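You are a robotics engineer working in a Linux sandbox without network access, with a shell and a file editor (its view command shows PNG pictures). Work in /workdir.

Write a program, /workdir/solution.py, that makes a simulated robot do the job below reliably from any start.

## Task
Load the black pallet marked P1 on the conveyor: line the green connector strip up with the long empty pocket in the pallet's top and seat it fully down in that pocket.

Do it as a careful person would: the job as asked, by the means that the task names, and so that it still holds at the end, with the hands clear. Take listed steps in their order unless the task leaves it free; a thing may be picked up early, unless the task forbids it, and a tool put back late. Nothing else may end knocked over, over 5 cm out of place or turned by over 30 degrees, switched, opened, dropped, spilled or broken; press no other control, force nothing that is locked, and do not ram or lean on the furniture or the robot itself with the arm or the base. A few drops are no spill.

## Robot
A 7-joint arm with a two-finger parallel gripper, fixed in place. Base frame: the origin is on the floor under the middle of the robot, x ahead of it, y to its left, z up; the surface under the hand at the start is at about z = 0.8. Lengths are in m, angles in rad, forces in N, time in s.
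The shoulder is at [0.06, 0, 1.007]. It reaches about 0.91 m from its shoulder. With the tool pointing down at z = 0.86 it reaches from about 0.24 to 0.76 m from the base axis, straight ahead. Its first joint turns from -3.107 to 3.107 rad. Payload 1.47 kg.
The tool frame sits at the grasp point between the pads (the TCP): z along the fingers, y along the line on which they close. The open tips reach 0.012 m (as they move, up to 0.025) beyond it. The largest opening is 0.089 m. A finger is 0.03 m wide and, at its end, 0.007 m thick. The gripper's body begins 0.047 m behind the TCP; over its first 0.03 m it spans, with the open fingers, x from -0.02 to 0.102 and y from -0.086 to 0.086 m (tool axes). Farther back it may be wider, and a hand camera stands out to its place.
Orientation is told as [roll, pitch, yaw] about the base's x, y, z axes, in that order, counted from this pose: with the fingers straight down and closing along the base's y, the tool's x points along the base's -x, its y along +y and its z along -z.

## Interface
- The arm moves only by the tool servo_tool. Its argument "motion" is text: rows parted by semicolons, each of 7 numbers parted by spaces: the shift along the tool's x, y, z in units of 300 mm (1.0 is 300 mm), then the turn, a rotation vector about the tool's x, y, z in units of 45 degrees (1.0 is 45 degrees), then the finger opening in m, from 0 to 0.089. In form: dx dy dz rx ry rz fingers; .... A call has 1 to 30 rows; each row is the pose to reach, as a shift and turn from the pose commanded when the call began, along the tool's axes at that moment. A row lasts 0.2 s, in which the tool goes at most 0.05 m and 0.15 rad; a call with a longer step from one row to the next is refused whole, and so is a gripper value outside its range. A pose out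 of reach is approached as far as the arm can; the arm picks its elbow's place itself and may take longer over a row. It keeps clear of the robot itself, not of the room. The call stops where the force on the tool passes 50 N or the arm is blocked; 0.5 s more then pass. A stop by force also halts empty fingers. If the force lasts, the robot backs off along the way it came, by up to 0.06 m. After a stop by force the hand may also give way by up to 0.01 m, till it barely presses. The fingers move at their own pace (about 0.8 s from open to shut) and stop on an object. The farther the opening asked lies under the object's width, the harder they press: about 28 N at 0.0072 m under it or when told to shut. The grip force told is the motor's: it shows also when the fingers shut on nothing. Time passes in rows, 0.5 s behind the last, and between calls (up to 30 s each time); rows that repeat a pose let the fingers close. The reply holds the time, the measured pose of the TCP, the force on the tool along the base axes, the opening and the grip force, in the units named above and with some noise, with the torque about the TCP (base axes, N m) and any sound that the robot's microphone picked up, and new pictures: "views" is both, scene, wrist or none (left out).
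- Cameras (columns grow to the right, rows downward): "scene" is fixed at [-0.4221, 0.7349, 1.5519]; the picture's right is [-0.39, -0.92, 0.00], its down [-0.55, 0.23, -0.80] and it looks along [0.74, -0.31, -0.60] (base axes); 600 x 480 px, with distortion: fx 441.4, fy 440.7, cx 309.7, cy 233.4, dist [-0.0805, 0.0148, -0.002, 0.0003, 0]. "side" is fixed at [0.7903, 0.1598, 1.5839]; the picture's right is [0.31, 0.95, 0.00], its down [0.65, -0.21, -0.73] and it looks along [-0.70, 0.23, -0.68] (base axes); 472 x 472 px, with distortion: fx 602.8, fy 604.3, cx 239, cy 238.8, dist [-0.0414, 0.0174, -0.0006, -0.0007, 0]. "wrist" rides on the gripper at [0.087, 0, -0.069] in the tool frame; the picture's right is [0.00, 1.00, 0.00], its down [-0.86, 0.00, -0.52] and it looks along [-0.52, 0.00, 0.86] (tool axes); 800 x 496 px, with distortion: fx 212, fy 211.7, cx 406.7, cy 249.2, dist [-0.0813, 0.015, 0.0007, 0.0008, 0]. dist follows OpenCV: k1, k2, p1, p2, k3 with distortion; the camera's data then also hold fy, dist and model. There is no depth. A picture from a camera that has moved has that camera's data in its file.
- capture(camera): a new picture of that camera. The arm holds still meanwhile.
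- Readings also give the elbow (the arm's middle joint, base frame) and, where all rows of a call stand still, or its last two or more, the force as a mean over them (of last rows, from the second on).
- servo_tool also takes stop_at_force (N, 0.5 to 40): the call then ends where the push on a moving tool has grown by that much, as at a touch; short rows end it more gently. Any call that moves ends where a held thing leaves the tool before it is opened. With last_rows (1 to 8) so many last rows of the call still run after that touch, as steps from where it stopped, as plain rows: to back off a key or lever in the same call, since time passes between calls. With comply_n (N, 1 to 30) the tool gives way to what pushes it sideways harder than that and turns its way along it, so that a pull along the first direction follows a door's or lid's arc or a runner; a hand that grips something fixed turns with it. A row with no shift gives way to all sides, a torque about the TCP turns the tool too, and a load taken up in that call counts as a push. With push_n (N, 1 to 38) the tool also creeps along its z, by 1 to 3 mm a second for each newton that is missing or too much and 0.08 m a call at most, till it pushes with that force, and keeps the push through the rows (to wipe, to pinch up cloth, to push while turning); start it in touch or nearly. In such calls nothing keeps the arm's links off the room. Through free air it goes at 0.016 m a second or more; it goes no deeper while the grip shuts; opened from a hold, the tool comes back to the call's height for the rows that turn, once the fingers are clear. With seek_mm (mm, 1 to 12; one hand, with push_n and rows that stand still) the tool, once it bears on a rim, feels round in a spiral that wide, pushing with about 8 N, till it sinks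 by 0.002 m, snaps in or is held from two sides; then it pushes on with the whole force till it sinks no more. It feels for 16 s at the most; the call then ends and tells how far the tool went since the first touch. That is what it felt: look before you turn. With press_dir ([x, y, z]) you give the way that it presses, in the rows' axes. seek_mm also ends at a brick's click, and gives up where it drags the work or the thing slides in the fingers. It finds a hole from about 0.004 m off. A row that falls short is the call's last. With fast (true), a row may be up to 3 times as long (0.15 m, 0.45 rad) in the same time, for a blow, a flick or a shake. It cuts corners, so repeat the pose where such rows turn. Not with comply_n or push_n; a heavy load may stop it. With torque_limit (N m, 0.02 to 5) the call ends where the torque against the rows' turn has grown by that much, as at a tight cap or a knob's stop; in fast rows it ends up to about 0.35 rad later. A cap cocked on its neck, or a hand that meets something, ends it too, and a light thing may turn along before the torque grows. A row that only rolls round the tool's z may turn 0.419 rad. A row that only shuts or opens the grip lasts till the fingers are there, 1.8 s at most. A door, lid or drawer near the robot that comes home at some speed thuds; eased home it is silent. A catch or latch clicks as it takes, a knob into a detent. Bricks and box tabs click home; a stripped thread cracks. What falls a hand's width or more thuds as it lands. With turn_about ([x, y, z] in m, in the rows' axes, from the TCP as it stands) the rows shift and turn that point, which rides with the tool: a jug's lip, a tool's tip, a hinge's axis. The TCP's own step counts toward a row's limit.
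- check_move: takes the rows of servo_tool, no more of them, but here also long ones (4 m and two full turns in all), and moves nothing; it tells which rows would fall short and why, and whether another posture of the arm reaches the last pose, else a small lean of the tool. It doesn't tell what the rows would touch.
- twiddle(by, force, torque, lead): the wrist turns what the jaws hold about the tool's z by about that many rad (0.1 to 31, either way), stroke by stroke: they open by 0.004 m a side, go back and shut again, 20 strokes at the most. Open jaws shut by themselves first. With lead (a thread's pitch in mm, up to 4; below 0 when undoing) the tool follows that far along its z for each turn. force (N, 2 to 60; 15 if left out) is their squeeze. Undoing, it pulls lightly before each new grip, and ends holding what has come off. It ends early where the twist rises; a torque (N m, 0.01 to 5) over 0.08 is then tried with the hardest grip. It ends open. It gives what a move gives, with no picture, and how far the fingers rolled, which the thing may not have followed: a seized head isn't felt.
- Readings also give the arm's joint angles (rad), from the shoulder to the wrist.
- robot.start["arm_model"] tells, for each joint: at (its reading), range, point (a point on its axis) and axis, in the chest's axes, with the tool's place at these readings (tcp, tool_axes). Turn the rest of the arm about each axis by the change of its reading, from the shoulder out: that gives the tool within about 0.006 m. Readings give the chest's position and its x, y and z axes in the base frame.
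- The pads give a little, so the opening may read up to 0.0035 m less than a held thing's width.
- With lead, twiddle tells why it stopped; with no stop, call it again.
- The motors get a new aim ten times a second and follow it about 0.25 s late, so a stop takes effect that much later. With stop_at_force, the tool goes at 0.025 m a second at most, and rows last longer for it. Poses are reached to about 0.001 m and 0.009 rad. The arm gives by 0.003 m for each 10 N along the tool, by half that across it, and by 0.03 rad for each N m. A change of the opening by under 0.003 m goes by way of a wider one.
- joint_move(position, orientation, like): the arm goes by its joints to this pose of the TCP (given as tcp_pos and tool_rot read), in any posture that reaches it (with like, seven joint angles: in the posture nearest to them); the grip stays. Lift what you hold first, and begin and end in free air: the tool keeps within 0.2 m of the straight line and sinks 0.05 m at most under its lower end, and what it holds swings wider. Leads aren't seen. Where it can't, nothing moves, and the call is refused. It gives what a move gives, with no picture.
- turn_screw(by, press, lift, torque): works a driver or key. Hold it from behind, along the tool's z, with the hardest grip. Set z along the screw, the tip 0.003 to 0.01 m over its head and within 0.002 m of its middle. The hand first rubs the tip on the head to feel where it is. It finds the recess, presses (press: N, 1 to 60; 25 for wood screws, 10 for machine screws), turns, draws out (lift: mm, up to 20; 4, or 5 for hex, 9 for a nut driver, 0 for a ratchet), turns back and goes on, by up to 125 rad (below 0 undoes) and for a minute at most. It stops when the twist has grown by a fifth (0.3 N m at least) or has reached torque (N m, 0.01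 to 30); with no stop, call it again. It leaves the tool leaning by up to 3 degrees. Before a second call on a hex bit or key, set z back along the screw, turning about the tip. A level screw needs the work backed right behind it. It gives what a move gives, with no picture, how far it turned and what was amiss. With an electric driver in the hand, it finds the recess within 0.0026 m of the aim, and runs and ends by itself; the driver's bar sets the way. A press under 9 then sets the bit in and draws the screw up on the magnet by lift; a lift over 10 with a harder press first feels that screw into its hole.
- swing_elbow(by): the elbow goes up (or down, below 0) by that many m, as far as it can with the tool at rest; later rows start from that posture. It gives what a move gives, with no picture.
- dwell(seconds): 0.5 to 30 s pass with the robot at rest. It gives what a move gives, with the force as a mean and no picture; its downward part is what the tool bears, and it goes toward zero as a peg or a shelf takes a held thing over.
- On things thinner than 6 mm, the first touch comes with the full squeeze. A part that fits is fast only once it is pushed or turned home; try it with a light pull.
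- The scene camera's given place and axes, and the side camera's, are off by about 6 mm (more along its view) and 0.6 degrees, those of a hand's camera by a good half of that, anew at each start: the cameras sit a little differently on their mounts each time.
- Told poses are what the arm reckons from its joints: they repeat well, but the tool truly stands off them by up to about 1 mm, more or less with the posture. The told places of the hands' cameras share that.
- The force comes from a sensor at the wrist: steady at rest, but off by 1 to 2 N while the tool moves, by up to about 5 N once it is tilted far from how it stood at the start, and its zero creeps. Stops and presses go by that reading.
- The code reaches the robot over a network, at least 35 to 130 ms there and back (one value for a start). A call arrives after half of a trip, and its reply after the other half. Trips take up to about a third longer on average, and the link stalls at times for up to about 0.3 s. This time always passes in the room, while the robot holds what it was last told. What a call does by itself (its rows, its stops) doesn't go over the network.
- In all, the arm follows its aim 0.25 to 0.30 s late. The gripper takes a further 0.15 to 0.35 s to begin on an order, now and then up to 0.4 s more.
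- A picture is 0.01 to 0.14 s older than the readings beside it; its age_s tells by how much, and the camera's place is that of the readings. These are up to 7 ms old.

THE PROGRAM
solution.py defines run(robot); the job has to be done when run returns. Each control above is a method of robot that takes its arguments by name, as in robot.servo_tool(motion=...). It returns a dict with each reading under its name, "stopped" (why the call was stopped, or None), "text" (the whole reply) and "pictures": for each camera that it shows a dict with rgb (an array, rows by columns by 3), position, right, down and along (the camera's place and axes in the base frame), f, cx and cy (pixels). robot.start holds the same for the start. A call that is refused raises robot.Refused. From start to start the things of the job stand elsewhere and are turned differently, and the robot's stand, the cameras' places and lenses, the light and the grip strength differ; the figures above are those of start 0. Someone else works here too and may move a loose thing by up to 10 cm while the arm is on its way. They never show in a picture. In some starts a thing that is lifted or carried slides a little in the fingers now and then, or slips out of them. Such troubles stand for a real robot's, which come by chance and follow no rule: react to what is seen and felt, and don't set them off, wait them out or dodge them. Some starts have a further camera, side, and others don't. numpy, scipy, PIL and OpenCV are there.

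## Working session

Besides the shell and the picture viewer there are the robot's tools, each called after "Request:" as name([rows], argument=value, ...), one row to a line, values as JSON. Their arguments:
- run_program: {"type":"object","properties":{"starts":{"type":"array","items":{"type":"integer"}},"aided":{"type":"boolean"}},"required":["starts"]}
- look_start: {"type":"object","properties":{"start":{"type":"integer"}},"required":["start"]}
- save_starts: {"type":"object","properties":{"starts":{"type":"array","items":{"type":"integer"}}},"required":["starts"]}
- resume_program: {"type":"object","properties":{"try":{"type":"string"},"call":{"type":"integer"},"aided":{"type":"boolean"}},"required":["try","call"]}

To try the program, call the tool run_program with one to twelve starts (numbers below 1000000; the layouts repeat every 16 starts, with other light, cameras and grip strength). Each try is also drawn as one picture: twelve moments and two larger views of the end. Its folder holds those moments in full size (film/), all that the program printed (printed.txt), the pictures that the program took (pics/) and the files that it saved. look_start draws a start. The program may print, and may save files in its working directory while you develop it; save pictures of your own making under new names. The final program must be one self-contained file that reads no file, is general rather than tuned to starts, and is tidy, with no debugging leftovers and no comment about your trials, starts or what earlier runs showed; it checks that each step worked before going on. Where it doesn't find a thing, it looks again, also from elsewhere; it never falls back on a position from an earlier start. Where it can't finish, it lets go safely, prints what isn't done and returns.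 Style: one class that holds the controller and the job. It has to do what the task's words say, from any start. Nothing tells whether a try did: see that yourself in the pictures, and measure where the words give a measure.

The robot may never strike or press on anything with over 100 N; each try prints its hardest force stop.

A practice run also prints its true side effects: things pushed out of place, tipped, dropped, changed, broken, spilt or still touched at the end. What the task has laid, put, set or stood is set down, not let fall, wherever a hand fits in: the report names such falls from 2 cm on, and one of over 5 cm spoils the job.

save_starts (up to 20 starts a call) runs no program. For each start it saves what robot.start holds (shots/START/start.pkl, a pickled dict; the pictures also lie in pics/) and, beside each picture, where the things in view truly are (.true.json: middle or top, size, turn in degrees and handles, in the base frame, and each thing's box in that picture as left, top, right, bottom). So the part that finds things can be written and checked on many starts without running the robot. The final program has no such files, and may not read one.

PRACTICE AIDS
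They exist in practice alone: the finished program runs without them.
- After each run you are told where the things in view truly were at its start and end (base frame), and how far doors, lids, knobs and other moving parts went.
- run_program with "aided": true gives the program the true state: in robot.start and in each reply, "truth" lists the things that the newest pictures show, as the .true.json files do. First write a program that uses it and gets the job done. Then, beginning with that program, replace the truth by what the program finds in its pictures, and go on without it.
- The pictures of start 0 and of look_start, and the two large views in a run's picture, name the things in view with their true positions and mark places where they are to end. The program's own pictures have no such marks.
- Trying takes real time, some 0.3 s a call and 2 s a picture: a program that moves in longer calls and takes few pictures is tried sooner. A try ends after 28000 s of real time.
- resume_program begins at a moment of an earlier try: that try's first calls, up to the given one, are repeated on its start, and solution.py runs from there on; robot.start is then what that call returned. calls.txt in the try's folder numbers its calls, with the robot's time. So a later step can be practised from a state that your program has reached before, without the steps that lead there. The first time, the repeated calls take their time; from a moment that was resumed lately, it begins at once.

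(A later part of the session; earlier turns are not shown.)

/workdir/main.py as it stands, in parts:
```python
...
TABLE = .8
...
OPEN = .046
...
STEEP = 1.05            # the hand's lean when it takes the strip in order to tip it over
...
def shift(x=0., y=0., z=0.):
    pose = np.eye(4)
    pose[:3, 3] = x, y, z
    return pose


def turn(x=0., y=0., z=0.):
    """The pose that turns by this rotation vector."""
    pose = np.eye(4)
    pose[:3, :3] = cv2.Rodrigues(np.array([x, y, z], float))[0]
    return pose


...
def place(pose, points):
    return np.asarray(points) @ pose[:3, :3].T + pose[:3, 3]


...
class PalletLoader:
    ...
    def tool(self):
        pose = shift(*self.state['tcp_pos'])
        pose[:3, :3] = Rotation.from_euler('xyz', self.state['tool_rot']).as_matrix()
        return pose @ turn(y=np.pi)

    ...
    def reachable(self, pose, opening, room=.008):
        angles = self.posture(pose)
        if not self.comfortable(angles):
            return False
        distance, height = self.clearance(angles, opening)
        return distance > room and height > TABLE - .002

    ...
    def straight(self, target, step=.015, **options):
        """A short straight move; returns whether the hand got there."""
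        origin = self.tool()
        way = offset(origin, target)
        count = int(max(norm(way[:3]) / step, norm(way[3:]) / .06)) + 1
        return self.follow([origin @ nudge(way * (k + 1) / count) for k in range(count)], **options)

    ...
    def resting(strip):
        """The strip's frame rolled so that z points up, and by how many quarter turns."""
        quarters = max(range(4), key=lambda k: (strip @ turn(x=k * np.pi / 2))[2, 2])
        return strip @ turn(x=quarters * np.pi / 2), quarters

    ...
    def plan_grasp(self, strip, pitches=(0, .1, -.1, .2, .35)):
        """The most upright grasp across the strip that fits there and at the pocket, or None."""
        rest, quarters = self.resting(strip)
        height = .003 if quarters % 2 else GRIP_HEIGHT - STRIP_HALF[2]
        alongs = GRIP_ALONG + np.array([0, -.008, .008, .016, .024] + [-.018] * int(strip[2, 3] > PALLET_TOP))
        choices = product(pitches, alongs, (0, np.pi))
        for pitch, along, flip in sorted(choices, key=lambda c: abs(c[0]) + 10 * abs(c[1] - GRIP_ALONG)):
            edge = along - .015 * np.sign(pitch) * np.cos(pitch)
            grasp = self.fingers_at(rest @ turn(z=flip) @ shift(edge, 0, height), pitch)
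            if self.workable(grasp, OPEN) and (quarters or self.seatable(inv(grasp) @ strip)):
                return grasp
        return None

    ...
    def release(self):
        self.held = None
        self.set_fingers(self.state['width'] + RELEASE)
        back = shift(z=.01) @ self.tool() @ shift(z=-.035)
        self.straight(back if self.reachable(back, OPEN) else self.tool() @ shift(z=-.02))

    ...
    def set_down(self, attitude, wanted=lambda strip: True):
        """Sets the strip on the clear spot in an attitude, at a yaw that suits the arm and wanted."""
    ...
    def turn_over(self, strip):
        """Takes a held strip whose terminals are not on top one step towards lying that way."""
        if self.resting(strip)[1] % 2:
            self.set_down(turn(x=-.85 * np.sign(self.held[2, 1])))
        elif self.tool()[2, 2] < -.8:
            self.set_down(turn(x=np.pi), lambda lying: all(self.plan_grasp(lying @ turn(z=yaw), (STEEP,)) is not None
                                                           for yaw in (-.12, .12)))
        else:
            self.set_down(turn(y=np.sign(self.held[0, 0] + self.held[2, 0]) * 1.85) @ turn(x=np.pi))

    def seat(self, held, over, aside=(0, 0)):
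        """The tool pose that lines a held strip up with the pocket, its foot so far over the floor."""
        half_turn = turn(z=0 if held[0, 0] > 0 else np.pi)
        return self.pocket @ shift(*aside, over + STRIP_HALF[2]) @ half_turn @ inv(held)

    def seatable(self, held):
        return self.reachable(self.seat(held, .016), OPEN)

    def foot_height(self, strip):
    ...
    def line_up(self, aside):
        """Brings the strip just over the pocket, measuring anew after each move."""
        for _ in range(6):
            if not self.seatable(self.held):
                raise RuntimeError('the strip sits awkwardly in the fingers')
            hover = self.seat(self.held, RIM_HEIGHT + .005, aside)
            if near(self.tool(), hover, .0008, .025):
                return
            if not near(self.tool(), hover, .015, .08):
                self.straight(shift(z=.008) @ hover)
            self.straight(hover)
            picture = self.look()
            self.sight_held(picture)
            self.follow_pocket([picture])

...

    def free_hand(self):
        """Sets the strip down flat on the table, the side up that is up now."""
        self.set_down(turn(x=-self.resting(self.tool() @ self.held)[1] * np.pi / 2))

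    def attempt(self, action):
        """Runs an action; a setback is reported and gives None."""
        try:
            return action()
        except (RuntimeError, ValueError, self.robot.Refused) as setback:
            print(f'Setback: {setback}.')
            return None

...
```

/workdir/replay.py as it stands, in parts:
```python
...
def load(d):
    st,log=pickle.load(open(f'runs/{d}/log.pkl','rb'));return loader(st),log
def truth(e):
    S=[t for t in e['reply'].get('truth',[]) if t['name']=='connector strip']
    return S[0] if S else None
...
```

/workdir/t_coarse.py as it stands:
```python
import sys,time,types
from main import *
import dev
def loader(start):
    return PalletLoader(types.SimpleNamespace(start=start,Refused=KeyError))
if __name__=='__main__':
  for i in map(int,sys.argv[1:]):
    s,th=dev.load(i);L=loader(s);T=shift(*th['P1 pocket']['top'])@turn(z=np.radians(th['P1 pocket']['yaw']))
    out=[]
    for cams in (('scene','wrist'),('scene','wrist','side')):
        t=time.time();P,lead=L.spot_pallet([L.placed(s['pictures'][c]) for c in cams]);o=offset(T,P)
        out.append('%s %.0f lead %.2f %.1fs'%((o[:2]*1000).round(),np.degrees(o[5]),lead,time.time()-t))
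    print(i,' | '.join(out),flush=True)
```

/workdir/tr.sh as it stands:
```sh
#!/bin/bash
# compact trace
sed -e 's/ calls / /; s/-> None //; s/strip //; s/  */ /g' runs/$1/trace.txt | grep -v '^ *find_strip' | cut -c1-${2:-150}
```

View /workdir/pics/m.png

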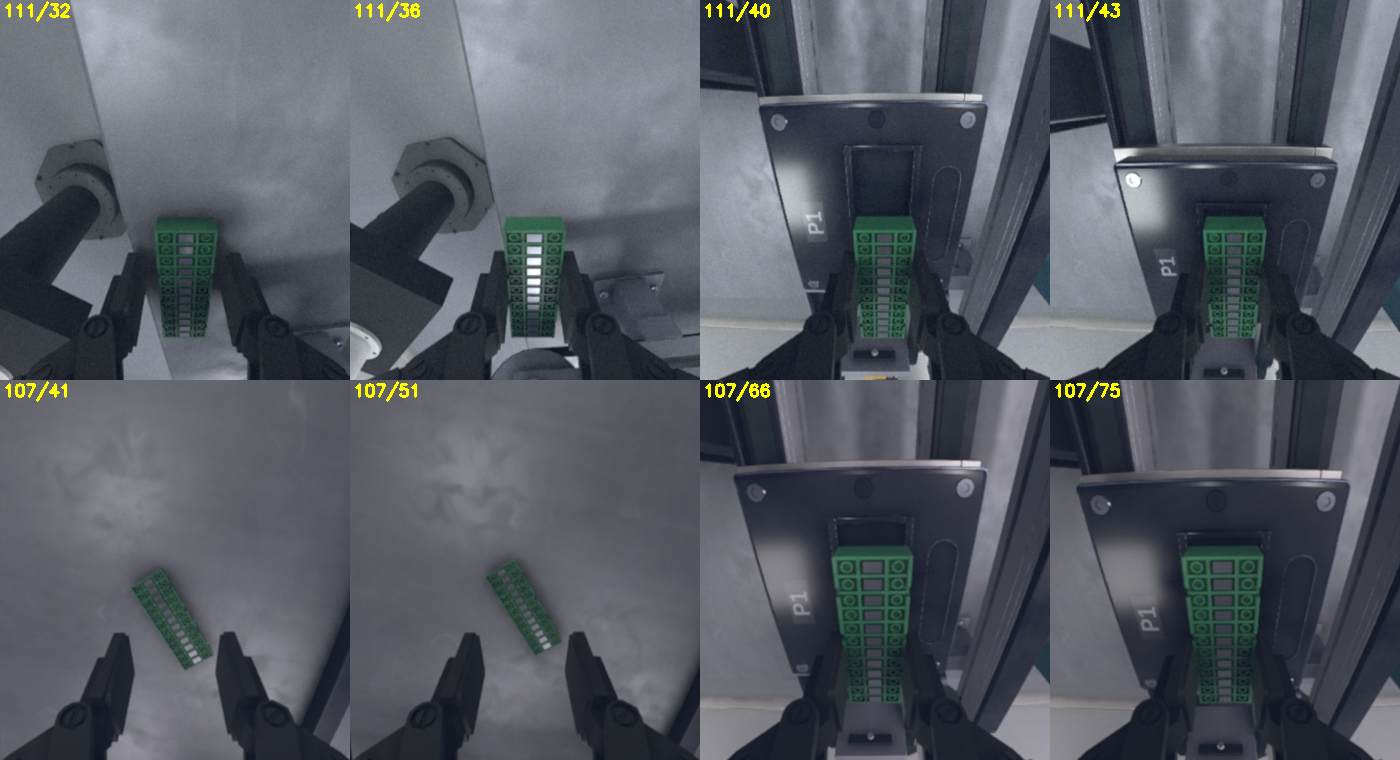

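View /workdir/pics/m2.png

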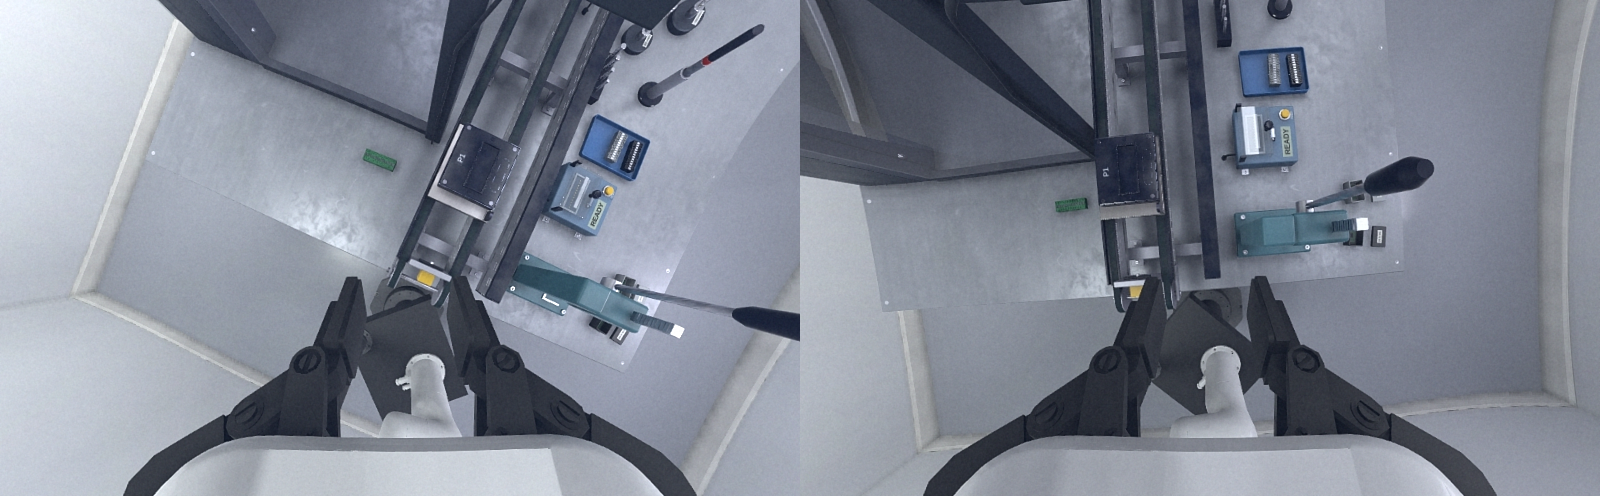

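```bash
cd /workdir && cp main.py main_v3.py && python - <<'EOF'
s=open('main.py').read()
s=s.replace('''(quarters or self.seatable(inv(grasp) @ strip))''','''(quarters or self.seatable(inv(grasp) @ strip, .012))''')
s=s.replace('''    def seatable(self, held):
        return self.reachable(self.seat(held, .016), OPEN)
''','''    def seatable(self, held, room):
        return self.reachable(self.seat(held, .016), OPEN, room)
''')
s=s.replace("if not self.seatable(self.held):","if not self.seatable(self.held, .007):")
a=s.index("    def free_hand(self):");b=s.index("    def attempt(self, action):")
s=s[:a]+'''    def free_hand(self):
        """Sets the strip down flat on the table, or failing that on whatever is right under it."""
        self.attempt(lambda: self.set_down(turn(x=-self.resting(self.tool() @ self.held)[1] * np.pi / 2)))
        if self.held is not None:
            self.straight(shift(z=TABLE - self.tool()[2, 3]) @ self.tool(), .004, stop_at_force=3)
            self.release()

'''+s[b:]
s=s.replace('''        if self.resting(strip)[1] % 2:
            self.set_down(turn(x=-.85 * np.sign(self.held[2, 1])))
        elif self.tool()[2, 2] < -.8:
            self.set_down(turn(x=np.pi), lambda lying: all(self.plan_grasp(lying @ turn(z=yaw), (STEEP,)) is not None
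                                                           for yaw in (-.12, .12)))
        else:
''','''        if self.resting(strip)[1] % 2:      # on its side: stand it on an edge, to settle on its underside
            self.set_down(turn(x=-.85 * np.sign(self.held[2, 1])))
        elif self.tool()[2, 2] < -.8:       # upside down: lay it where a steep grasp fits
            self.set_down(turn(x=np.pi), lambda lying: all(self.plan_grasp(lying @ turn(z=yaw), (STEEP,)) is not None
                                                           for yaw in (-.12, .12)))
        else:                               # in the steep grasp: tip it over its end
''')
open('main.py','w').write(s)
EOF
cat t_plan.py; cat t_moved.py
```

```text
from t_coarse import *
np.set_printoptions(suppress=True,linewidth=200)
def setup(i):
    s,th=dev.load(i);L=loader(s);L.pocket=shift(*th['P1 pocket']['top'])@turn(z=np.radians(th['P1 pocket']['yaw']));L.station=shift(z=-.98)@L.pocket;L.opening=OPEN
    return L,th
def brief(L,P):
    Q=inv(L.station)@P;h=np.arctan2(Q[1,0]+Q[0,1],Q[0,0]-Q[1,1]);return 'h %.0f lean %.0f q %s cl %.3f'%(np.degrees(h),np.degrees(np.arccos(min(1,-Q[2,2]))),L.posture(P).round(1),L.clearance(L.posture(P),OPEN)[0])
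if __name__=='__main__':
  for i in range(16):
    L,th=setup(i);S=th['connector strip'];G=shift(*S['centre'])@turn(z=np.radians(S['yaw']))
    if G[:3,0]@G[:3,3]<0: G=G@turn(z=np.pi)
    t=time.time();a,P=L.plan(G);print(i,a.__name__,brief(L,P),(offset(G,P)[0]*1000).round(),'%.1fs'%(time.time()-t),'start',(L.posture(L.tool())-L.state['joint angles']).round(1))
import os;os.environ['OMP_NUM_THREADS']=os.environ['OPENBLAS_NUM_THREADS']='1'
from t_plan import *
import multiprocessing as mp
def one(i):
    L,th=setup(i);S=th['connector strip'];c=place(inv(L.station),S['centre']);y0=np.radians(S['yaw'])-np.arctan2(L.station[1,0],L.station[0,0]);out=[];bad=[]
    for a in np.radians(range(0,360,30)):
      for dy in (-.5,.5):
        p=c+(.1*np.cos(a),.1*np.sin(a),0);G=L.station@shift(*p)@turn(z=y0+dy);K=place(inv(L.station)@G,STRIP_CORNERS)
        if K[:,0].max()>.098 or p[0]<-.3 or K[:,1].min()<.07: out.append('-');continue
        try: out.append(L.plan(G)[0].__name__[0])
        except RuntimeError: out.append('X');bad.append((*p[:2].round(2).tolist(),round(np.degrees(y0+dy)),round(norm(G[:2,3]),2).item()))
    return '%2d %s %s %s'%(i,c[:2].round(2),''.join(out),bad)
with mp.Pool(2) as p:
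    for r in p.imap(one,range(16)): print(r,flush=True)
```

```bash
cd /workdir && sed -i 's/self.straight(shift(z=TABLE - self.tool()\[2, 3\]) @ self.tool(), .004, stop_at_force=3)/self.straight(shift(z=TABLE - self.tool()[2, 3]) @ self.tool(), .004, stop_at_force=5)/' main.py && head -12 t_coarse.py && python t_plan.py | cut -c1-130 && time python t_moved.py
```

```text
import sys,time,types
from main import *
import dev
def loader(start):
    return PalletLoader(types.SimpleNamespace(start=start,Refused=KeyError))
if __name__=='__main__':
  for i in map(int,sys.argv[1:]):
    s,th=dev.load(i);L=loader(s);T=shift(*th['P1 pocket']['top'])@turn(z=np.radians(th['P1 pocket']['yaw']))
    out=[]
    for cams in (('scene','wrist'),('scene','wrist','side')):
        t=time.time();P,lead=L.spot_pallet([L.placed(s['pictures'][c]) for c in cams]);o=offset(T,P)
        out.append('%s %.0f lead %.2f %.1fs'%((o[:2]*1000).round(),np.degrees(o[5]),lead,time.time()-t))
0 pick h 72 lean 0 q [ 1.6  0.8  0.   1.4 -0.   1.  -0.5] cl 0.117 -12.0 0.0s start [ 0. -0. -0.  0. -0. -0.  0.]
1 slide h 35 lean 17 q [ 1.4  1.   0.   1.  -0.   0.9  0.1] cl 0.010 -0.0 0.8s start [-0.4  0.   0.3  0.   0.1 -0.  -0.1]
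2 slide h 140 lean 0 q [ 0.1  0.5  0.   1.8 -0.   0.9 -2.4] cl 0.009 -18.0 0.2s start [-1.9  0.6  0.7  0.1  0.8 -0.4  5.4]
3 pick h -58 lean 0 q [ 1.4  0.6  0.   1.5 -0.   1.   1.7] cl 0.084 -12.0 0.0s start [ 0.  0. -0.  0. -0.  0.  0.]
4 pick h 41 lean 0 q [1.6 0.5 0.  1.8 0.  0.9 0.1] cl 0.145 -12.0 0.0s start [ 0.  0. -0.  0. -0. -0.  0.]
5 pick h 48 lean 0 q [0.9 0.2 0.  2.2 0.  0.7 0.1] cl 0.119 -12.0 0.0s start [-0. -0.  0.  0.  0.  0. -0.]
6 pick h 91 lean 0 q [ 1.4  0.7  0.   1.4  0.   1.  -1. ] cl 0.046 -12.0 0.0s start [-0.4  0.   0.3  0.   0.1 -0.  -0.1]
7 pick h -50 lean 0 q [ 1.4  0.3  0.   2.1 -0.   0.8  1.5] cl 0.167 -12.0 0.0s start [ 0. -0. -0.  0. -0. -0.  0.]
8 pick h 97 lean 0 q [ 1.4  0.5  0.   1.8  0.   0.9 -1. ] cl 0.083 -12.0 0.0s start [ 0.1 -0.  -0.   0.  -0.  -0.   0. ]
9 pick h 66 lean 0 q [ 1.3  0.   0.   2.5 -0.   0.7 -0.6] cl 0.080 -12.0 0.0s start [ 0.  0. -0.  0. -0. -0.  0.]
10 slide h 93 lean 34 q [ 1.6  1.1  0.   0.8  0.6  0.9 -1.2] cl 0.107 -1.0 0.7s start [-0.5  0.   0.3  0.   0.1 -0.  -0.2]
11 slide h 101 lean 17 q [ 1.6  1.1  0.   0.8  0.3  1.1 -1.1] cl 0.052 6.0 0.4s start [ 0.1 -0.  -0.1  0.  -0.  -0.   0. ]
12 pick h -24 lean 0 q [ 1.6  0.6  0.   1.7 -0.   0.9  1.2] cl 0.097 -12.0 0.0s start [-0. -0.  0. -0.  0.  0. -0.]
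13 pick h 156 lean 0 q [ 0.7  0.8  0.   1.2 -0.   1.1 -2. ] cl 0.014 -4.0 0.0s start [ 0. -0. -0.  0. -0. -0.  0.]
14 pick h 83 lean 0 q [ 1.1  0.5  0.   1.7 -0.   0.9 -1.1] cl 0.048 -12.0 0.0s start [ 0. -0. -0.  0. -0.  0.  0.]
15 pick h -97 lean 20 q [ 1.5  0.4  0.   1.9 -0.3  1.1  2.5] cl 0.008 28.0 0.1s start [ 0. -0.  0.  0.  0. -0. -0.]
 0 [-0.08  0.47] pspppppppppppppppppppppp []
 1 [0.01 0.31] ----s-sspspppppppppps--- []
 2 [0.04 0.39] ------ssppppppppppps---- []
 3 [-0.14  0.26] pppppppppppppppppppppppp []
 4 [-0.13  0.36] pppppppppppppppppppppppp []
 5 [-0.24  0.32] pppppppppp------pppppppp []
 6 [-0.02  0.23] ----psppppppppppppsssp-- []
 7 [-0.23  0.35] pppppppppp------pppppppp []
 8 [-0.09  0.26] pppppppppppppppppppppppp []
 9 [-0.2   0.27] pppppppppppppppppppppppp []
10 [-0.08  0.61] sXXXXXsssspspppppppppsss [(0.02, 0.61, 122, 0.87), (0.01, 0.66, 64, 0.89), (0.01, 0.66, 122, 0.89), (-0.03, 0.69, 64, 0.89), (-0.03, 0.69, 122, 0.89)]
11 [-0.06  0.42] sssssssspspsppppppppppss []
12 [-0.13  0.28] pppppppppppppppppppppppp []
13 [0.03 0.32] ------spppppppppppps---- []
14 [-0.04  0.2 ] -spspppppppppppp------ss []
15 [-0.26  0.14] sppppppp---------------- []
real	0m30.022s
user	0m51.810s
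sys	0m0.091s
```

```bash
cd /workdir && (cat main.py tracer.py scen.py; cat <<'EOF'
POOL=['flip','rollp','rollm','d14','d10','d08','d065','d05','d02','rimx','rimX','rimy','rimY','rimyaw'];COUNT=3
_run=run
def run(robot):
    robot.start['pictures'].pop('side',None);_run(robot)
EOF
) > solution.py
```

```text
(no output)
```

Request:
run_program(starts=[209,210,211,214,215,218,221,223], aided=true)

```text
start 209: the program ran to its end; ended at 259 s after 199 calls; force stops 0; side effects: none; picture: runs/015_start209/film.png
truly, at the start (base frame, m): connector strip middle [0.163, 0.752, 0.807], turned -10.0 degrees; P1 pocket top [0.374, 0.528, 0.98], turned 45.0 degrees
truly, at the end (base frame, m): connector strip middle [0.373, 0.528, 0.987], turned 45.0 degrees; P1 pocket top [0.374, 0.528, 0.98], turned 45.0 degrees; workpiece pallet middle [0.363, 0.528, 0.959], turned 45.0 degrees; left end switch plunger middle [0.218, 0.383, 0.954], slid to -0.0 (shut 0.0, open 0.004); press lever middle [0.531, 0.226, 1.114], turned to -0.0 degrees (shut 0.0, open 100.0); tester lid middle [0.659, 0.401, 0.863], turned to -0.0 degrees (shut 0.0, open 100.0); press ram middle [0.527, 0.173, 0.995], slid to 0.0 (shut 0.0, open 0.052); test button middle [0.747, 0.381, 0.847], slid to -0.0 (shut 0.0, open 0.004)
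truly, parts that move: press lever turns from 0 (shut) to 100 (open) degrees: -0 at the start, -0 to -0 on the way, -0 at the end; press ram slides from 0 (shut) to 52 (open) mm: 0 at the start, 0 to 0 on the way, 0 at the end; tester lid turns from 0 (shut) to 100 (open) degrees: -0 at the start, -0 to -0 on the way, -0 at the end; left end switch plunger slides from 0 (shut) to 4 (open) mm: -0 at the start, -0 to -0 on the way, -0 at the end; test button slides from 0 (shut) to 4 (open) mm: -0 at the start, -0 to -0 on the way, -0 at the end
Setback: the strip slipped out of the fingers.
d08: [-63. 250. 807.] yaw -34 tilt 0 -> True steps 5 calls 40-100: [  0.   1. 987.] yaw 0 tilt 0
d02: [ -5.   6. 992.] yaw -61 tilt 0 -> True steps 2 calls 114-148: [ -0.   2. 987.] yaw -1 tilt 0
rimX: [  5.   1. 990.] yaw 0 tilt 3 -> True steps 2 calls 165-199: [ -0.   2. 987.] yaw 0 tilt 0

start 210: the program ran to its end; ended at 163 s after 108 calls; force stops 0; side effects: connector was dropped, not set down; picture: runs/015_start210/film.png
truly, at the start (base frame, m): connector strip middle [0.629, 0.047, 0.807], turned -100.0 degrees; P1 pocket top [0.588, -0.341, 0.98], turned 0.0 degrees
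truly, at the end (base frame, m): connector strip middle [0.578, -0.269, 0.815], turned -174.0 degrees; P1 pocket top [0.588, -0.341, 0.98], turned 0.0 degrees; left end switch plunger middle [0.375, -0.333, 0.954], slid to -0.0 (shut 0.0, open 0.004); workpiece pallet middle [0.58, -0.334, 0.959], turned 0.0 degrees
truly, parts that move: left end switch plunger slides from 0 (shut) to 4 (open) mm: -0 at the start, -0 to -0 on the way, -0 at the end; press lever turns from 0 (shut) to 100 (open) degrees: -0 at the start, -0 to -0 on the way, -0 at the end; press ram slides from 0 (shut) to 52 (open) mm: 0 at the start, 0 to 0 on the way, 0 at the end; tester lid turns from 0 (shut) to 100 (open) degrees: -0 at the start, -0 to -0 on the way, -0 at the end; test button slides from 0 (shut) to 4 (open) mm: -0 at the start, -0 to -0 on the way, -0 at the end
rollm: [-111.  136.  807.] yaw -3 tilt 0 -> True steps 3 calls 45-82: [  1.  -0. 987.] yaw 1 tilt 0
d065: [-10.  72. 815.] yaw 7 tilt 90 -> False steps 10 calls 96-108: [-10.  72. 815.] yaw 7 tilt 90

start 211: the program ran to its end; ended at 218 s after 136 calls; force stops 0; side effects: none; picture: runs/015_start211/film.png
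truly, at the start (base frame, m): connector strip middle [0.163, 0.611, 0.807], turned -13.0 degrees; P1 pocket top [0.445, 0.528, 0.98], turned 45.0 degrees
truly, at the end (base frame, m): connector strip middle [0.167, 0.6, 0.807], turned -151.0 degrees; P1 pocket top [0.445, 0.528, 0.98], turned 45.0 degrees; workpiece pallet middle [0.434, 0.527, 0.959], turned 45.0 degrees
truly, parts that move: press lever turns from 0 (shut) to 100 (open) degrees: -0 at the start, -0 to -0 on the way, -0 at the end; press ram slides from 0 (shut) to 52 (open) mm: 0 at the start, 0 to 0 on the way, 0 at the end; tester lid turns from 0 (shut) to 100 (open) degrees: -0 at the start, -0 to -0 on the way, -0 at the end; left end switch plunger slides from 0 (shut) to 4 (open) mm: -0 at the start, -0 to -0 on the way, -0 at the end; test button slides from 0 (shut) to 4 (open) mm: -0 at the start, -0 to -0 on the way, -0 at the end
d10: [-16. 224. 807.] yaw 54 tilt 0 -> None steps 10 calls 31-136: [-146.  247.  807.] yaw -16 tilt 0

start 214: the program ran to its end; ended at 271 s after 191 calls; force stops 0; side effects: none; picture: runs/015_start214/film.png
truly, at the start (base frame, m): connector strip middle [0.163, 0.642, 0.807], turned -44.0 degrees; P1 pocket top [0.338, 0.492, 0.98], turned 45.0 degrees; left end switch plunger middle [0.182, 0.348, 0.954], slid to -0.0 (shut 0.0, open 0.004); workpiece pallet middle [0.328, 0.492, 0.959], turned 45.0 degrees; press lever middle [0.496, 0.19, 1.114], turned to -0.0 degrees (shut 0.0, open 100.0)
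truly, at the end (base frame, m): connector strip middle [0.339, 0.494, 0.987], turned -135.0 degrees; P1 pocket top [0.338, 0.493, 0.98], turned 45.0 degrees; workpiece pallet middle [0.328, 0.492, 0.959], turned 45.0 degrees; left end switch plunger middle [0.182, 0.348, 0.954], slid to -0.0 (shut 0.0, open 0.004); press lever middle [0.496, 0.19, 1.114], turned to -0.0 degrees (shut 0.0, open 100.0); tester lid middle [0.624, 0.366, 0.863], turned to -0.0 degrees (shut 0.0, open 100.0); press ram middle [0.491, 0.138, 0.995], slid to 0.0 (shut 0.0, open 0.052); test button middle [0.712, 0.346, 0.847], slid to -0.0 (shut 0.0, open 0.004)
truly, parts that move: left end switch plunger slides from 0 (shut) to 4 (open) mm: -0 at the start, -0 to -0 on the way, -0 at the end; press lever turns from 0 (shut) to 100 (open) degrees: -0 at the start, -0 to -0 on the way, -0 at the end; press ram slides from 0 (shut) to 52 (open) mm: 0 at the start, 0 to 0 on the way, 0 at the end; tester lid turns from 0 (shut) to 100 (open) degrees: -0 at the start, -0 to -0 on the way, -0 at the end; test button slides from 0 (shut) to 4 (open) mm: -0 at the start, -0 to -0 on the way, -0 at the end
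d10: [-82. 346. 807.] yaw -62 tilt 180 -> True steps 4 calls 34-101: [  0.  -0. 987.] yaw 0 tilt 0
d02: [ -9.  13. 992.] yaw -65 tilt 0 -> True steps 2 calls 115-141: [  1.  -1. 987.] yaw 0 tilt 0
rimX: [  4.  -0. 990.] yaw 0 tilt 3 -> True steps 2 calls 158-191: [  2.  -0. 987.] yaw 0 tilt 0

start 215: the program ran to its end; ended at 309 s after 229 calls; force stops 0; side effects: none; picture: runs/015_start215/film.png
truly, at the start (base frame, m): connector strip middle [0.141, 0.504, 0.807], turned 175.0 degrees; P1 pocket top [0.551, 0.422, 0.98], turned 45.0 degrees
truly, at the end (base frame, m): connector strip middle [0.55, 0.422, 0.987], turned 45.0 degrees; P1 pocket top [0.551, 0.422, 0.98], turned 45.0 degrees; workpiece pallet middle [0.54, 0.421, 0.959], turned 45.0 degrees; left end switch plunger middle [0.395, 0.277, 0.954], slid to -0.0 (shut 0.0, open 0.004); press lever middle [0.708, 0.119, 1.114], turned to -0.0 degrees (shut 0.0, open 100.0); tester lid middle [0.836, 0.295, 0.863], turned to -0.0 degrees (shut 0.0, open 100.0); press ram middle [0.704, 0.067, 0.995], slid to 0.0 (shut 0.0, open 0.052); test button middle [0.924, 0.275, 0.847], slid to -0.0 (shut 0.0, open 0.004)
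truly, parts that move: press lever turns from 0 (shut) to 100 (open) degrees: -0 at the start, -0 to -0 on the way, -0 at the end; press ram slides from 0 (shut) to 52 (open) mm: 0 at the start, 0 to 0 on the way, 0 at the end; tester lid turns from 0 (shut) to 100 (open) degrees: -0 at the start, -0 to -0 on the way, -0 at the end; left end switch plunger slides from 0 (shut) to 4 (open) mm: -0 at the start, -0 to -0 on the way, -0 at the end; test button slides from 0 (shut) to 4 (open) mm: -0 at the start, -0 to -0 on the way, -0 at the end
d10: [-118.  305.  807.] yaw -83 tilt 0 -> True steps 2 calls 31-68: [  1.  -0. 987.] yaw 0 tilt 0
flip: [-141.  297.  807.] yaw -90 tilt 180 -> True steps 4 calls 118-177: [  2.   1. 987.] yaw 0 tilt 0
rimyaw: [  1.  -0. 992.] yaw 7 tilt 0 -> True steps 2 calls 194-229: [  0.   0. 987.] yaw 0 tilt 0

start 218: the program ran to its end; ended at 231 s after 181 calls; force stops 0; side effects: none; picture: runs/015_start218/film.png
truly, at the start (base frame, m): connector strip middle [-0.005, 0.795, 0.807], turned 138.0 degrees; P1 pocket top [0.48, 0.422, 0.98], turned 45.0 degrees; left end switch plunger middle [0.324, 0.277, 0.954], slid to -0.0 (shut 0.0, open 0.004)
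truly, at the end (base frame, m): connector strip middle [0.48, 0.421, 0.987], turned 45.0 degrees; P1 pocket top [0.48, 0.422, 0.98], turned 45.0 degrees; workpiece pallet middle [0.47, 0.421, 0.959], turned 45.0 degrees; left end switch plunger middle [0.324, 0.277, 0.954], slid to -0.0 (shut 0.0, open 0.004); press lever middle [0.637, 0.119, 1.114], turned to -0.0 degrees (shut 0.0, open 100.0); tester lid middle [0.766, 0.295, 0.863], turned to -0.0 degrees (shut 0.0, open 100.0); press ram middle [0.633, 0.067, 0.995], slid to 0.0 (shut 0.0, open 0.052); test button middle [0.854, 0.275, 0.847], slid to -0.0 (shut 0.0, open 0.004)
truly, parts that move: left end switch plunger slides from 0 (shut) to 4 (open) mm: -0 at the start, -0 to -0 on the way, -0 at the end; press lever turns from 0 (shut) to 100 (open) degrees: -0 at the start, -0 to -0 on the way, -0 at the end; press ram slides from 0 (shut) to 52 (open) mm: 0 at the start, 0 to 0 on the way, 0 at the end; tester lid turns from 0 (shut) to 100 (open) degrees: -0 at the start, -0 to -0 on the way, -0 at the end; test button slides from 0 (shut) to 4 (open) mm: -0 at the start, -0 to -0 on the way, -0 at the end
rimX: [  4.  -1. 990.] yaw -0 tilt 3 -> True steps 2 calls 48-81: [  1.  -1. 987.] yaw -0 tilt 0
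rimyaw: [  0.  -1. 992.] yaw 7 tilt 0 -> True steps 2 calls 98-141: [  0.  -1. 987.] yaw -0 tilt 0
d02: [ -2.  12. 992.] yaw -60 tilt 0 -> True steps 2 calls 155-181: [ -0.  -1. 987.] yaw -0 tilt 0

start 221: the program ran to its end; ended at 251 s after 171 calls; force stops 0; side effects: none; picture: runs/015_start221/film.png
truly, at the start (base frame, m): connector strip middle [0.571, 0.431, 0.807], turned -24.0 degrees; P1 pocket top [0.538, 0.109, 0.98], turned 0.0 degrees; press lever middle [0.435, -0.216, 1.114], turned to -0.0 degrees (shut 0.0, open 100.0); workpiece pallet middle [0.53, 0.116, 0.959], turned 0.0 degrees; left end switch plunger middle [0.325, 0.117, 0.954], slid to -0.0 (shut 0.0, open 0.004); press ram middle [0.395, -0.25, 0.995], slid to 0.0 (shut 0.0, open 0.052); tester lid middle [0.65, -0.183, 0.863], turned to -0.0 degrees (shut 0.0, open 100.0)
truly, at the end (base frame, m): connector strip middle [0.538, 0.109, 0.987], turned 180.0 degrees; P1 pocket top [0.537, 0.109, 0.98], turned 0.0 degrees; workpiece pallet middle [0.53, 0.116, 0.959], turned 0.0 degrees; left end switch plunger middle [0.325, 0.117, 0.954], slid to -0.0 (shut 0.0, open 0.004); press lever middle [0.435, -0.216, 1.114], turned to -0.0 degrees (shut 0.0, open 100.0); tester lid middle [0.65, -0.183, 0.863], turned to -0.0 degrees (shut 0.0, open 100.0); press ram middle [0.395, -0.25, 0.995], slid to 0.0 (shut 0.0, open 0.052); test button middle [0.698, -0.259, 0.847], slid to -0.0 (shut 0.0, open 0.004)
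truly, parts that move: press lever turns from 0 (shut) to 100 (open) degrees: -0 at the start, -0 to -0 on the way, -0 at the end; left end switch plunger slides from 0 (shut) to 4 (open) mm: -0 at the start, -0 to -0 on the way, -0 at the end; press ram slides from 0 (shut) to 52 (open) mm: 0 at the start, 0 to 0 on the way, 0 at the end; tester lid turns from 0 (shut) to 100 (open) degrees: -0 at the start, -0 to -0 on the way, -0 at the end; test button slides from 0 (shut) to 4 (open) mm: -0 at the start, -0 to -0 on the way, -0 at the end
rimy: [ -0.   4. 990.] yaw -0 tilt 10 -> True steps 2 calls 44-78: [ -0.  -0. 987.] yaw -0 tilt 0
rimx: [ -4.  -0. 990.] yaw -0 tilt 3 -> True steps 2 calls 95-126: [ -0.  -0. 987.] yaw -0 tilt 0
rollp: [ 27. 246. 807.] yaw -72 tilt 0 -> True steps 2 calls 143-171: [ -0.  -0. 987.] yaw -0 tilt 0

start 223: the program ran to its end; ended at 229 s after 183 calls; force stops 0; side effects: none; picture: runs/015_start223/film.png
truly, at the start (base frame, m): connector strip middle [0.164, 0.443, 0.807], turned 128.0 degrees; P1 pocket top [0.445, 0.528, 0.98], turned 45.0 degrees; workpiece pallet middle [0.434, 0.527, 0.959], turned 45.0 degrees; press lever middle [0.602, 0.225, 1.114], turned to -0.0 degrees (shut 0.0, open 100.0); press ram middle [0.598, 0.173, 0.995], slid to 0.0 (shut 0.0, open 0.052)
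truly, at the end (base frame, m): connector strip middle [0.445, 0.528, 0.987], turned 45.0 degrees; P1 pocket top [0.445, 0.528, 0.98], turned 45.0 degrees; workpiece pallet middle [0.434, 0.527, 0.959], turned 45.0 degrees; left end switch plunger middle [0.289, 0.383, 0.954], slid to -0.0 (shut 0.0, open 0.004); press lever middle [0.602, 0.225, 1.114], turned to -0.0 degrees (shut 0.0, open 100.0); tester lid middle [0.73, 0.401, 0.863], turned to -0.0 degrees (shut 0.0, open 100.0); press ram middle [0.598, 0.173, 0.995], slid to 0.0 (shut 0.0, open 0.052); test button middle [0.818, 0.381, 0.847], slid to -0.0 (shut 0.0, open 0.004)
truly, parts that move: press lever turns from 0 (shut) to 100 (open) degrees: -0 at the start, -0 to -0 on the way, -0 at the end; press ram slides from 0 (shut) to 52 (open) mm: 0 at the start, 0 to 0 on the way, 0 at the end; tester lid turns from 0 (shut) to 100 (open) degrees: -0 at the start, -0 to -0 on the way, -0 at the end; left end switch plunger slides from 0 (shut) to 4 (open) mm: -0 at the start, -0 to -0 on the way, -0 at the end; test button slides from 0 (shut) to 4 (open) mm: -0 at the start, -0 to -0 on the way, -0 at the end
rimyaw: [  1.  -0. 992.] yaw 7 tilt 0 -> True steps 2 calls 48-83: [  1.  -0. 987.] yaw 0 tilt 0
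rimY: [  1.  -3. 990.] yaw 1 tilt 9 -> True steps 2 calls 100-135: [  1.  -0. 987.] yaw 0 tilt 0
rimx: [ -3.  -0. 990.] yaw 0 tilt 3 -> True steps 2 calls 152-183: [  1.  -0. 987.] yaw 0 tilt 0
```

```bash
cd /workdir && cp main.py solution.py; ./tr.sh 015_start211 130 | head -50; echo; ./tr.sh 015_start210 130 | tail -16 | head -8
```

```text
find_pallet 2-17 t 34 -> True [-0.141 0.258 0.807] yaw -57.8 tilt 0 q [ 0.8 0.3 -0. 1.5 0.4 1.1 -0.1]
#### d10
find_18-18 t 34 -> strip [-0.141 0.258 0.807] yaw -57.8 tilt 0 q [ 0.8 0.3 -0. 1.5 0.4 1.1 -0.1]
 pick 21-25 t 48 [-0.1417 0.2573 0.867 ] yaw -57.8 tilt 0 q [ 1.5 0.6 -0.1 1.5 0. 1.1 1.6]
find_32-32 t 58 -> strip [-0.0158 0.2238 0.807 ] yaw 54.2 tilt 0 q [ 1. 0.9 -0. 0.6 0.2 1.7 1.3]
 pick 35-39 t 70 [-0.0158 0.2238 0.867 ] yaw 53.2 tilt 0 q [ 1.2 1. 0.2 0.8 -0.2 1.4 -0.4]
 ! call 41 carry/travel ['stopped in row 15: the held thing left the tool; the commanded pose is now the measured one']
carry 41-41 t 74 -> RAISE the slipped out of the fingers strip [-0.1426 0.0933 0.811 ] yaw -37.8 tilt 13 q [ 1.2 0.7 -0.1 0.9 0. 1
setback: the slipped out of the fingers
find_44-44 t 76 -> strip [-0.1426 0.0933 0.811 ] yaw -37.8 tilt 13 q [ 1.2 0.7 -0.1 0.7 0. 1.7 1.1]
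 slide 47-51 t 94 [-0.1429 0.1838 0.807 ] yaw -36.8 tilt 0 q [ 2. 0.6 -0.2 1.8 -1.1 1.3 2.4]
find_54-54 t 97 -> strip [-0.1429 0.1838 0.807 ] yaw -36.8 tilt 0 q [ 2. 0.6 -0.2 1.8 -1.1 1.3 2.4]
 pick 57-61 t 108 [-0.1436 0.1831 0.855 ] yaw -36.8 tilt 1 q [ 1.3 0.4 -0. 1.7 0. 1. 1.2]
 ! call 63 carry/travel ['stopped in row 2: the held thing left the tool; the commanded pose is now the measured one']
carry 63-63 t 109 -> RAISE the slipped out of the fingers strip [-0.138 0.1916 0.807 ] yaw -41.8 tilt 0 q [ 1.3 0.4 -0. 1.7 0. 1. 
setback: the slipped out of the fingers
find_66-66 t 112 -> strip [-0.138 0.1916 0.807 ] yaw -41.8 tilt 0 q [ 1.3 0.4 -0. 1.7 0. 1.1 1.2]
 pick 69-73 t 120 -> RAISE the slipped out of the fingers strip [-0.1788 0.1462 0.823 ] yaw -41.8 tilt 180 q [ 1.3 0.4 -0. 1.7 0. 
setback: the slipped out of the fingers
find_76-76 t 123 -> strip [-0.2035 0.1228 0.815 ] yaw -44.8 tilt 90 q [ 1.3 0.4 0. 1.6 -0. 1.1 1.3]
 slide 79-83 t 137 [-0.1649 0.2028 0.815 ] yaw -48.8 tilt 90 q [ 1.6 0.4 -0. 1.8 -0.7 1.1 2. ]
find_86-86 t 140 -> strip [-0.1649 0.2028 0.815 ] yaw -48.8 tilt 90 q [ 1.6 0.4 -0. 1.8 -0.7 1.1 2. ]
 pick 91-95 t 150 [-0.1656 0.2021 0.868 ] yaw -48.8 tilt 90 q [ 1.3 0.4 0.1 1.7 -0. 1. 1.5]
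 ! call 98 set_down/travel ['stopped in row 11: the held thing left the tool; the commanded pose is now the measured one']
set_down 97-98 t 162 -> RAISE the slipped out of the fingers strip [-0.1671 0.2445 0.807 ] yaw 34.2 tilt 0 q [ 1.4 0.7 0.5 1.3 -0.
setback: the slipped out of the fingers
find_101-101 t 164 -> strip [-0.1671 0.2445 0.807 ] yaw 34.2 tilt 0 q [ 1.4 0.8 0.5 1.3 -0.9 1.6 -2.1]
 pick 104-108 t 177 [-0.1664 0.2438 0.857 ] yaw 33.2 tilt 9 q [ 1.1 0.5 0.3 1.7 -0.2 1. 0.1]
carry 110-111 t 184 [-0.0051 0.0004 1.006 ] yaw 0.2 tilt 9 q [ 0.9 0.6 0.2 0.9 -0.1 1.6 0.2]
setback: the sits awkwardly in the fingers
set_down 112-116 t 196 [-0.1389 0.2602 0.807 ] yaw 0.2 tilt 0 q [ 1.3 0.4 0.2 1.7 -0.2 0.9 0.8]
find_119-119 t 199 -> strip [-0.1389 0.2602 0.807 ] yaw 0.2 tilt 0 q [ 1.3 0.4 0.2 1.7 -0.2 0.9 0.8]
 pick 122-126 t 207 -> RAISE the slipped out of the fingers strip [-0.1403 0.2545 0.807 ] yaw -5.8 tilt 0 q [ 1.2 0.6 0.2 1.5 -0.1
setback: the slipped out of the fingers
find_129-129 t 210 -> strip [-0.1403 0.2545 0.807 ] yaw -5.8 tilt 0 q [ 1.2 0.5 0.2 1.5 -0.1 1.1 0.7]
 pick 132-136 t 218 -> RAISE the slipped out of the fingers strip [-0.1459 0.2474 0.807 ] yaw -15.8 tilt 0 q [ 1.3 0.5 0.2 1.5 -0.
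setback: the slipped out of the fingers
d10: [-16. 224. 807.] yaw 54 tilt 0 steps 10 31-136: [-146. 247. 807.] yaw -16 tilt 0

setback: the lies where the hand cannot get at it
find_102-102 t 149 -> strip [-0.01 0.0718 0.815 ] yaw 6.7 tilt 90 q [-0.2 -0.2 -0. 2. 0. 1.3 -0.2]
setback: the lies where the hand cannot get at it
find_103-103 t 149 -> strip [-0.01 0.0718 0.815 ] yaw 6.7 tilt 90 q [-0.2 -0.2 -0. 2. 0. 1.3 -0.2]
setback: the lies where the hand cannot get at it
find_104-104 t 149 -> strip [-0.01 0.0718 0.815 ] yaw 6.7 tilt 90 q [-0.2 -0.2 -0. 2. 0. 1.3 -0.2]
setback: the lies where the hand cannot get at it
find_105-105 t 149 -> strip [-0.01 0.0718 0.815 ] yaw 6.7 tilt 90 q [-0.2 -0.2 -0. 2. 0. 1.3 -0.2]
```

```bash
cd /workdir && cat > t_slip.py <<'EOF'
from replay import *
for d in sys.argv[1:]:
    L,log=load(d);print('==',d)
    for k,e in enumerate(log,1):
        r=e['reply']
        if e['kind']=='capture':
            S=truth(e)
            if S is not None and e['held'] is not None:
                L.state=e['state'];print('     ',k,'strip in tool',(place(inv(L.tool()),S['centre'])*1e3).round(1),'tilt',S['tilt'])
            continue
        if e['held'] is not None or ('pick' in e['stack'] and 'set_fingers' in e['stack']):
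            print(k,'/'.join(e['stack']),'t',r['time_s'],'w',r['width'],'g',r['grip_force'],'z',r['tcp_pos'][2],(r['stopped'] or '')[:45],[l for l in r['text'].split('\n') if 'sound' in l])
EOF
python t_slip.py 015_start211
```

```text
== 015_start211
24 fetch/pick/set_fingers t 47.0 w 0.03 g 28.1 z 0.8296  []
25 fetch/pick/straight t 48.5 w 0.03 g 28.1 z 0.8891  []
      26 strip in tool [12.2 -0.1 22.1] tilt 0
27 travel t 53.1 w 0.03 g 28.2 z 1.0289  []
38 fetch/pick/set_fingers t 68.2 w 0.03 g 27.8 z 0.8303  []
39 fetch/pick/straight t 69.8 w 0.03 g 27.8 z 0.8904  []
      40 strip in tool [13.7  0.2 22.4] tilt 0
41 carry/travel t 73.7 w 0.0 g 19.0 z 1.0306 stopped in row 15: the held thing left the to []
60 fetch/pick/set_fingers t 106.6 w 0.03 g 27.2 z 0.8294  []
61 fetch/pick/straight t 108.2 w 0.0293 g 0.3 z 0.889  []
      62 strip in tool [12.8 -0.1 69.9] tilt 1
63 carry/travel t 109.4 w 0.0 g 14.6 z 0.8893 stopped in row 2: the held thing left the too []
72 fetch/pick/set_fingers t 118.8 w 0.03 g 28.4 z 0.8293  []
73 fetch/pick/straight t 120.2 w 0.007 g 2.4 z 0.8894  []
94 fetch/pick/set_fingers t 148.9 w 0.0148 g 27.7 z 0.8412  []
95 fetch/pick/straight t 150.3 w 0.0148 g 27.8 z 0.9012  []
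      96 strip in tool [11.7 -0.3 32.1] tilt 90
97 set_down/travel t 159.0 w 0.0148 g 28.1 z 0.9143  []
98 set_down/travel t 161.7 w 0.0 g 20.0 z 0.8949 stopped in row 11: the held thing left the to []
107 fetch/pick/set_fingers t 175.5 w 0.03 g 28.1 z 0.8301  []
108 fetch/pick/straight t 177.1 w 0.03 g 28.3 z 0.8903  []
      109 strip in tool [12.4  0.2 33.3] tilt 9
110 carry/travel t 183.5 w 0.03 g 28.1 z 1.0396  []
      111 strip in tool [12.4  0.2 33.6] tilt 9
112 set_down/travel t 189.9 w 0.03 g 27.8 z 0.8885  []
113 set_down/straight t 191.1 w 0.03 g 27.7 z 0.8529  []
114 set_down/straight t 193.2 w 0.03 g 27.7 z 0.8382 stopped in row 7: the force on the tool chang []
125 fetch/pick/set_fingers t 205.6 w 0.03 g 27.4 z 0.8307  []
126 fetch/pick/straight t 207.0 w 0.0 g 21.8 z 0.89  []
135 fetch/pick/set_fingers t 216.6 w 0.03 g 27.8 z 0.8302  []
136 fetch/pick/straight t 218.0 w 0.0 g 20.9 z 0.8896  []
```

```bash
cd /workdir && cat > t_slides.py <<'EOF'
from replay import *
tot=0
for f in sorted(glob.glob('runs/0*/log.pkl')):
    d=f.split('/')[1]
    try: L,log=load(d)
    except Exception as e: continue
    lifts=[];cur=None;lastS=None
    for k,e in enumerate(log,1):
        r=e['reply']
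        if 'stack' not in e or 'state' not in e: break
        L.state=e['state']
        if e['kind']=='capture':
            S=truth(e)
            if S is not None:
                p=place(inv(L.tool()),S['centre'])*1e3
                if cur is not None and e['held'] is not None and 'insert' not in e['stack'][:0]:
                    if norm(p-cur['p'])>1.5 or abs(S['tilt']-cur['tilt'])>3 and 'set_down' not in e['stack']:
                        cur['ev'].append('slide%s t%d>%d %s'%((p-cur['p']).round().astype(int).tolist(),cur['tilt'],S['tilt'],'/'.join(e['stack'])))
                    cur['p']=p;cur['tilt']=S['tilt']
                lastS=(p,S['tilt'])
            continue
        if 'pick' in e['stack'] and 'set_fingers' in e['stack'] and r['grip_force']>5 and r['width']>.01 and lastS:
            cur=dict(p=lastS[0],tilt=lastS[1],ev=[],t0=r['time_s'],g=r['grip_force']);lifts.append(cur)
        elif cur is not None and e['held'] is not None and r['width']<.008:
            cur['ev'].append('OUT %s %.1fs'%(e['stack'][0] if e['stack'] else '',r['time_s']-cur['t0']));cur=None
        elif cur is not None and e['held'] is None: cur=None
    ev=[(i,l['ev']) for i,l in enumerate(lifts) if l['ev']];tot+=len(lifts)
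    print(d,len(lifts),'g%.0f'%lifts[0]['g'] if lifts else '',ev if ev else '')
print(tot)
EOF
python t_slides.py | cut -c1-420
```

```text
Traceback (most recent call last):
  File "/workdir/t_slides.py", line 9, in <module>
    r=e['reply']
      ~^^^^^^^^^
TypeError: tuple indices must be integers or slices, not str
```

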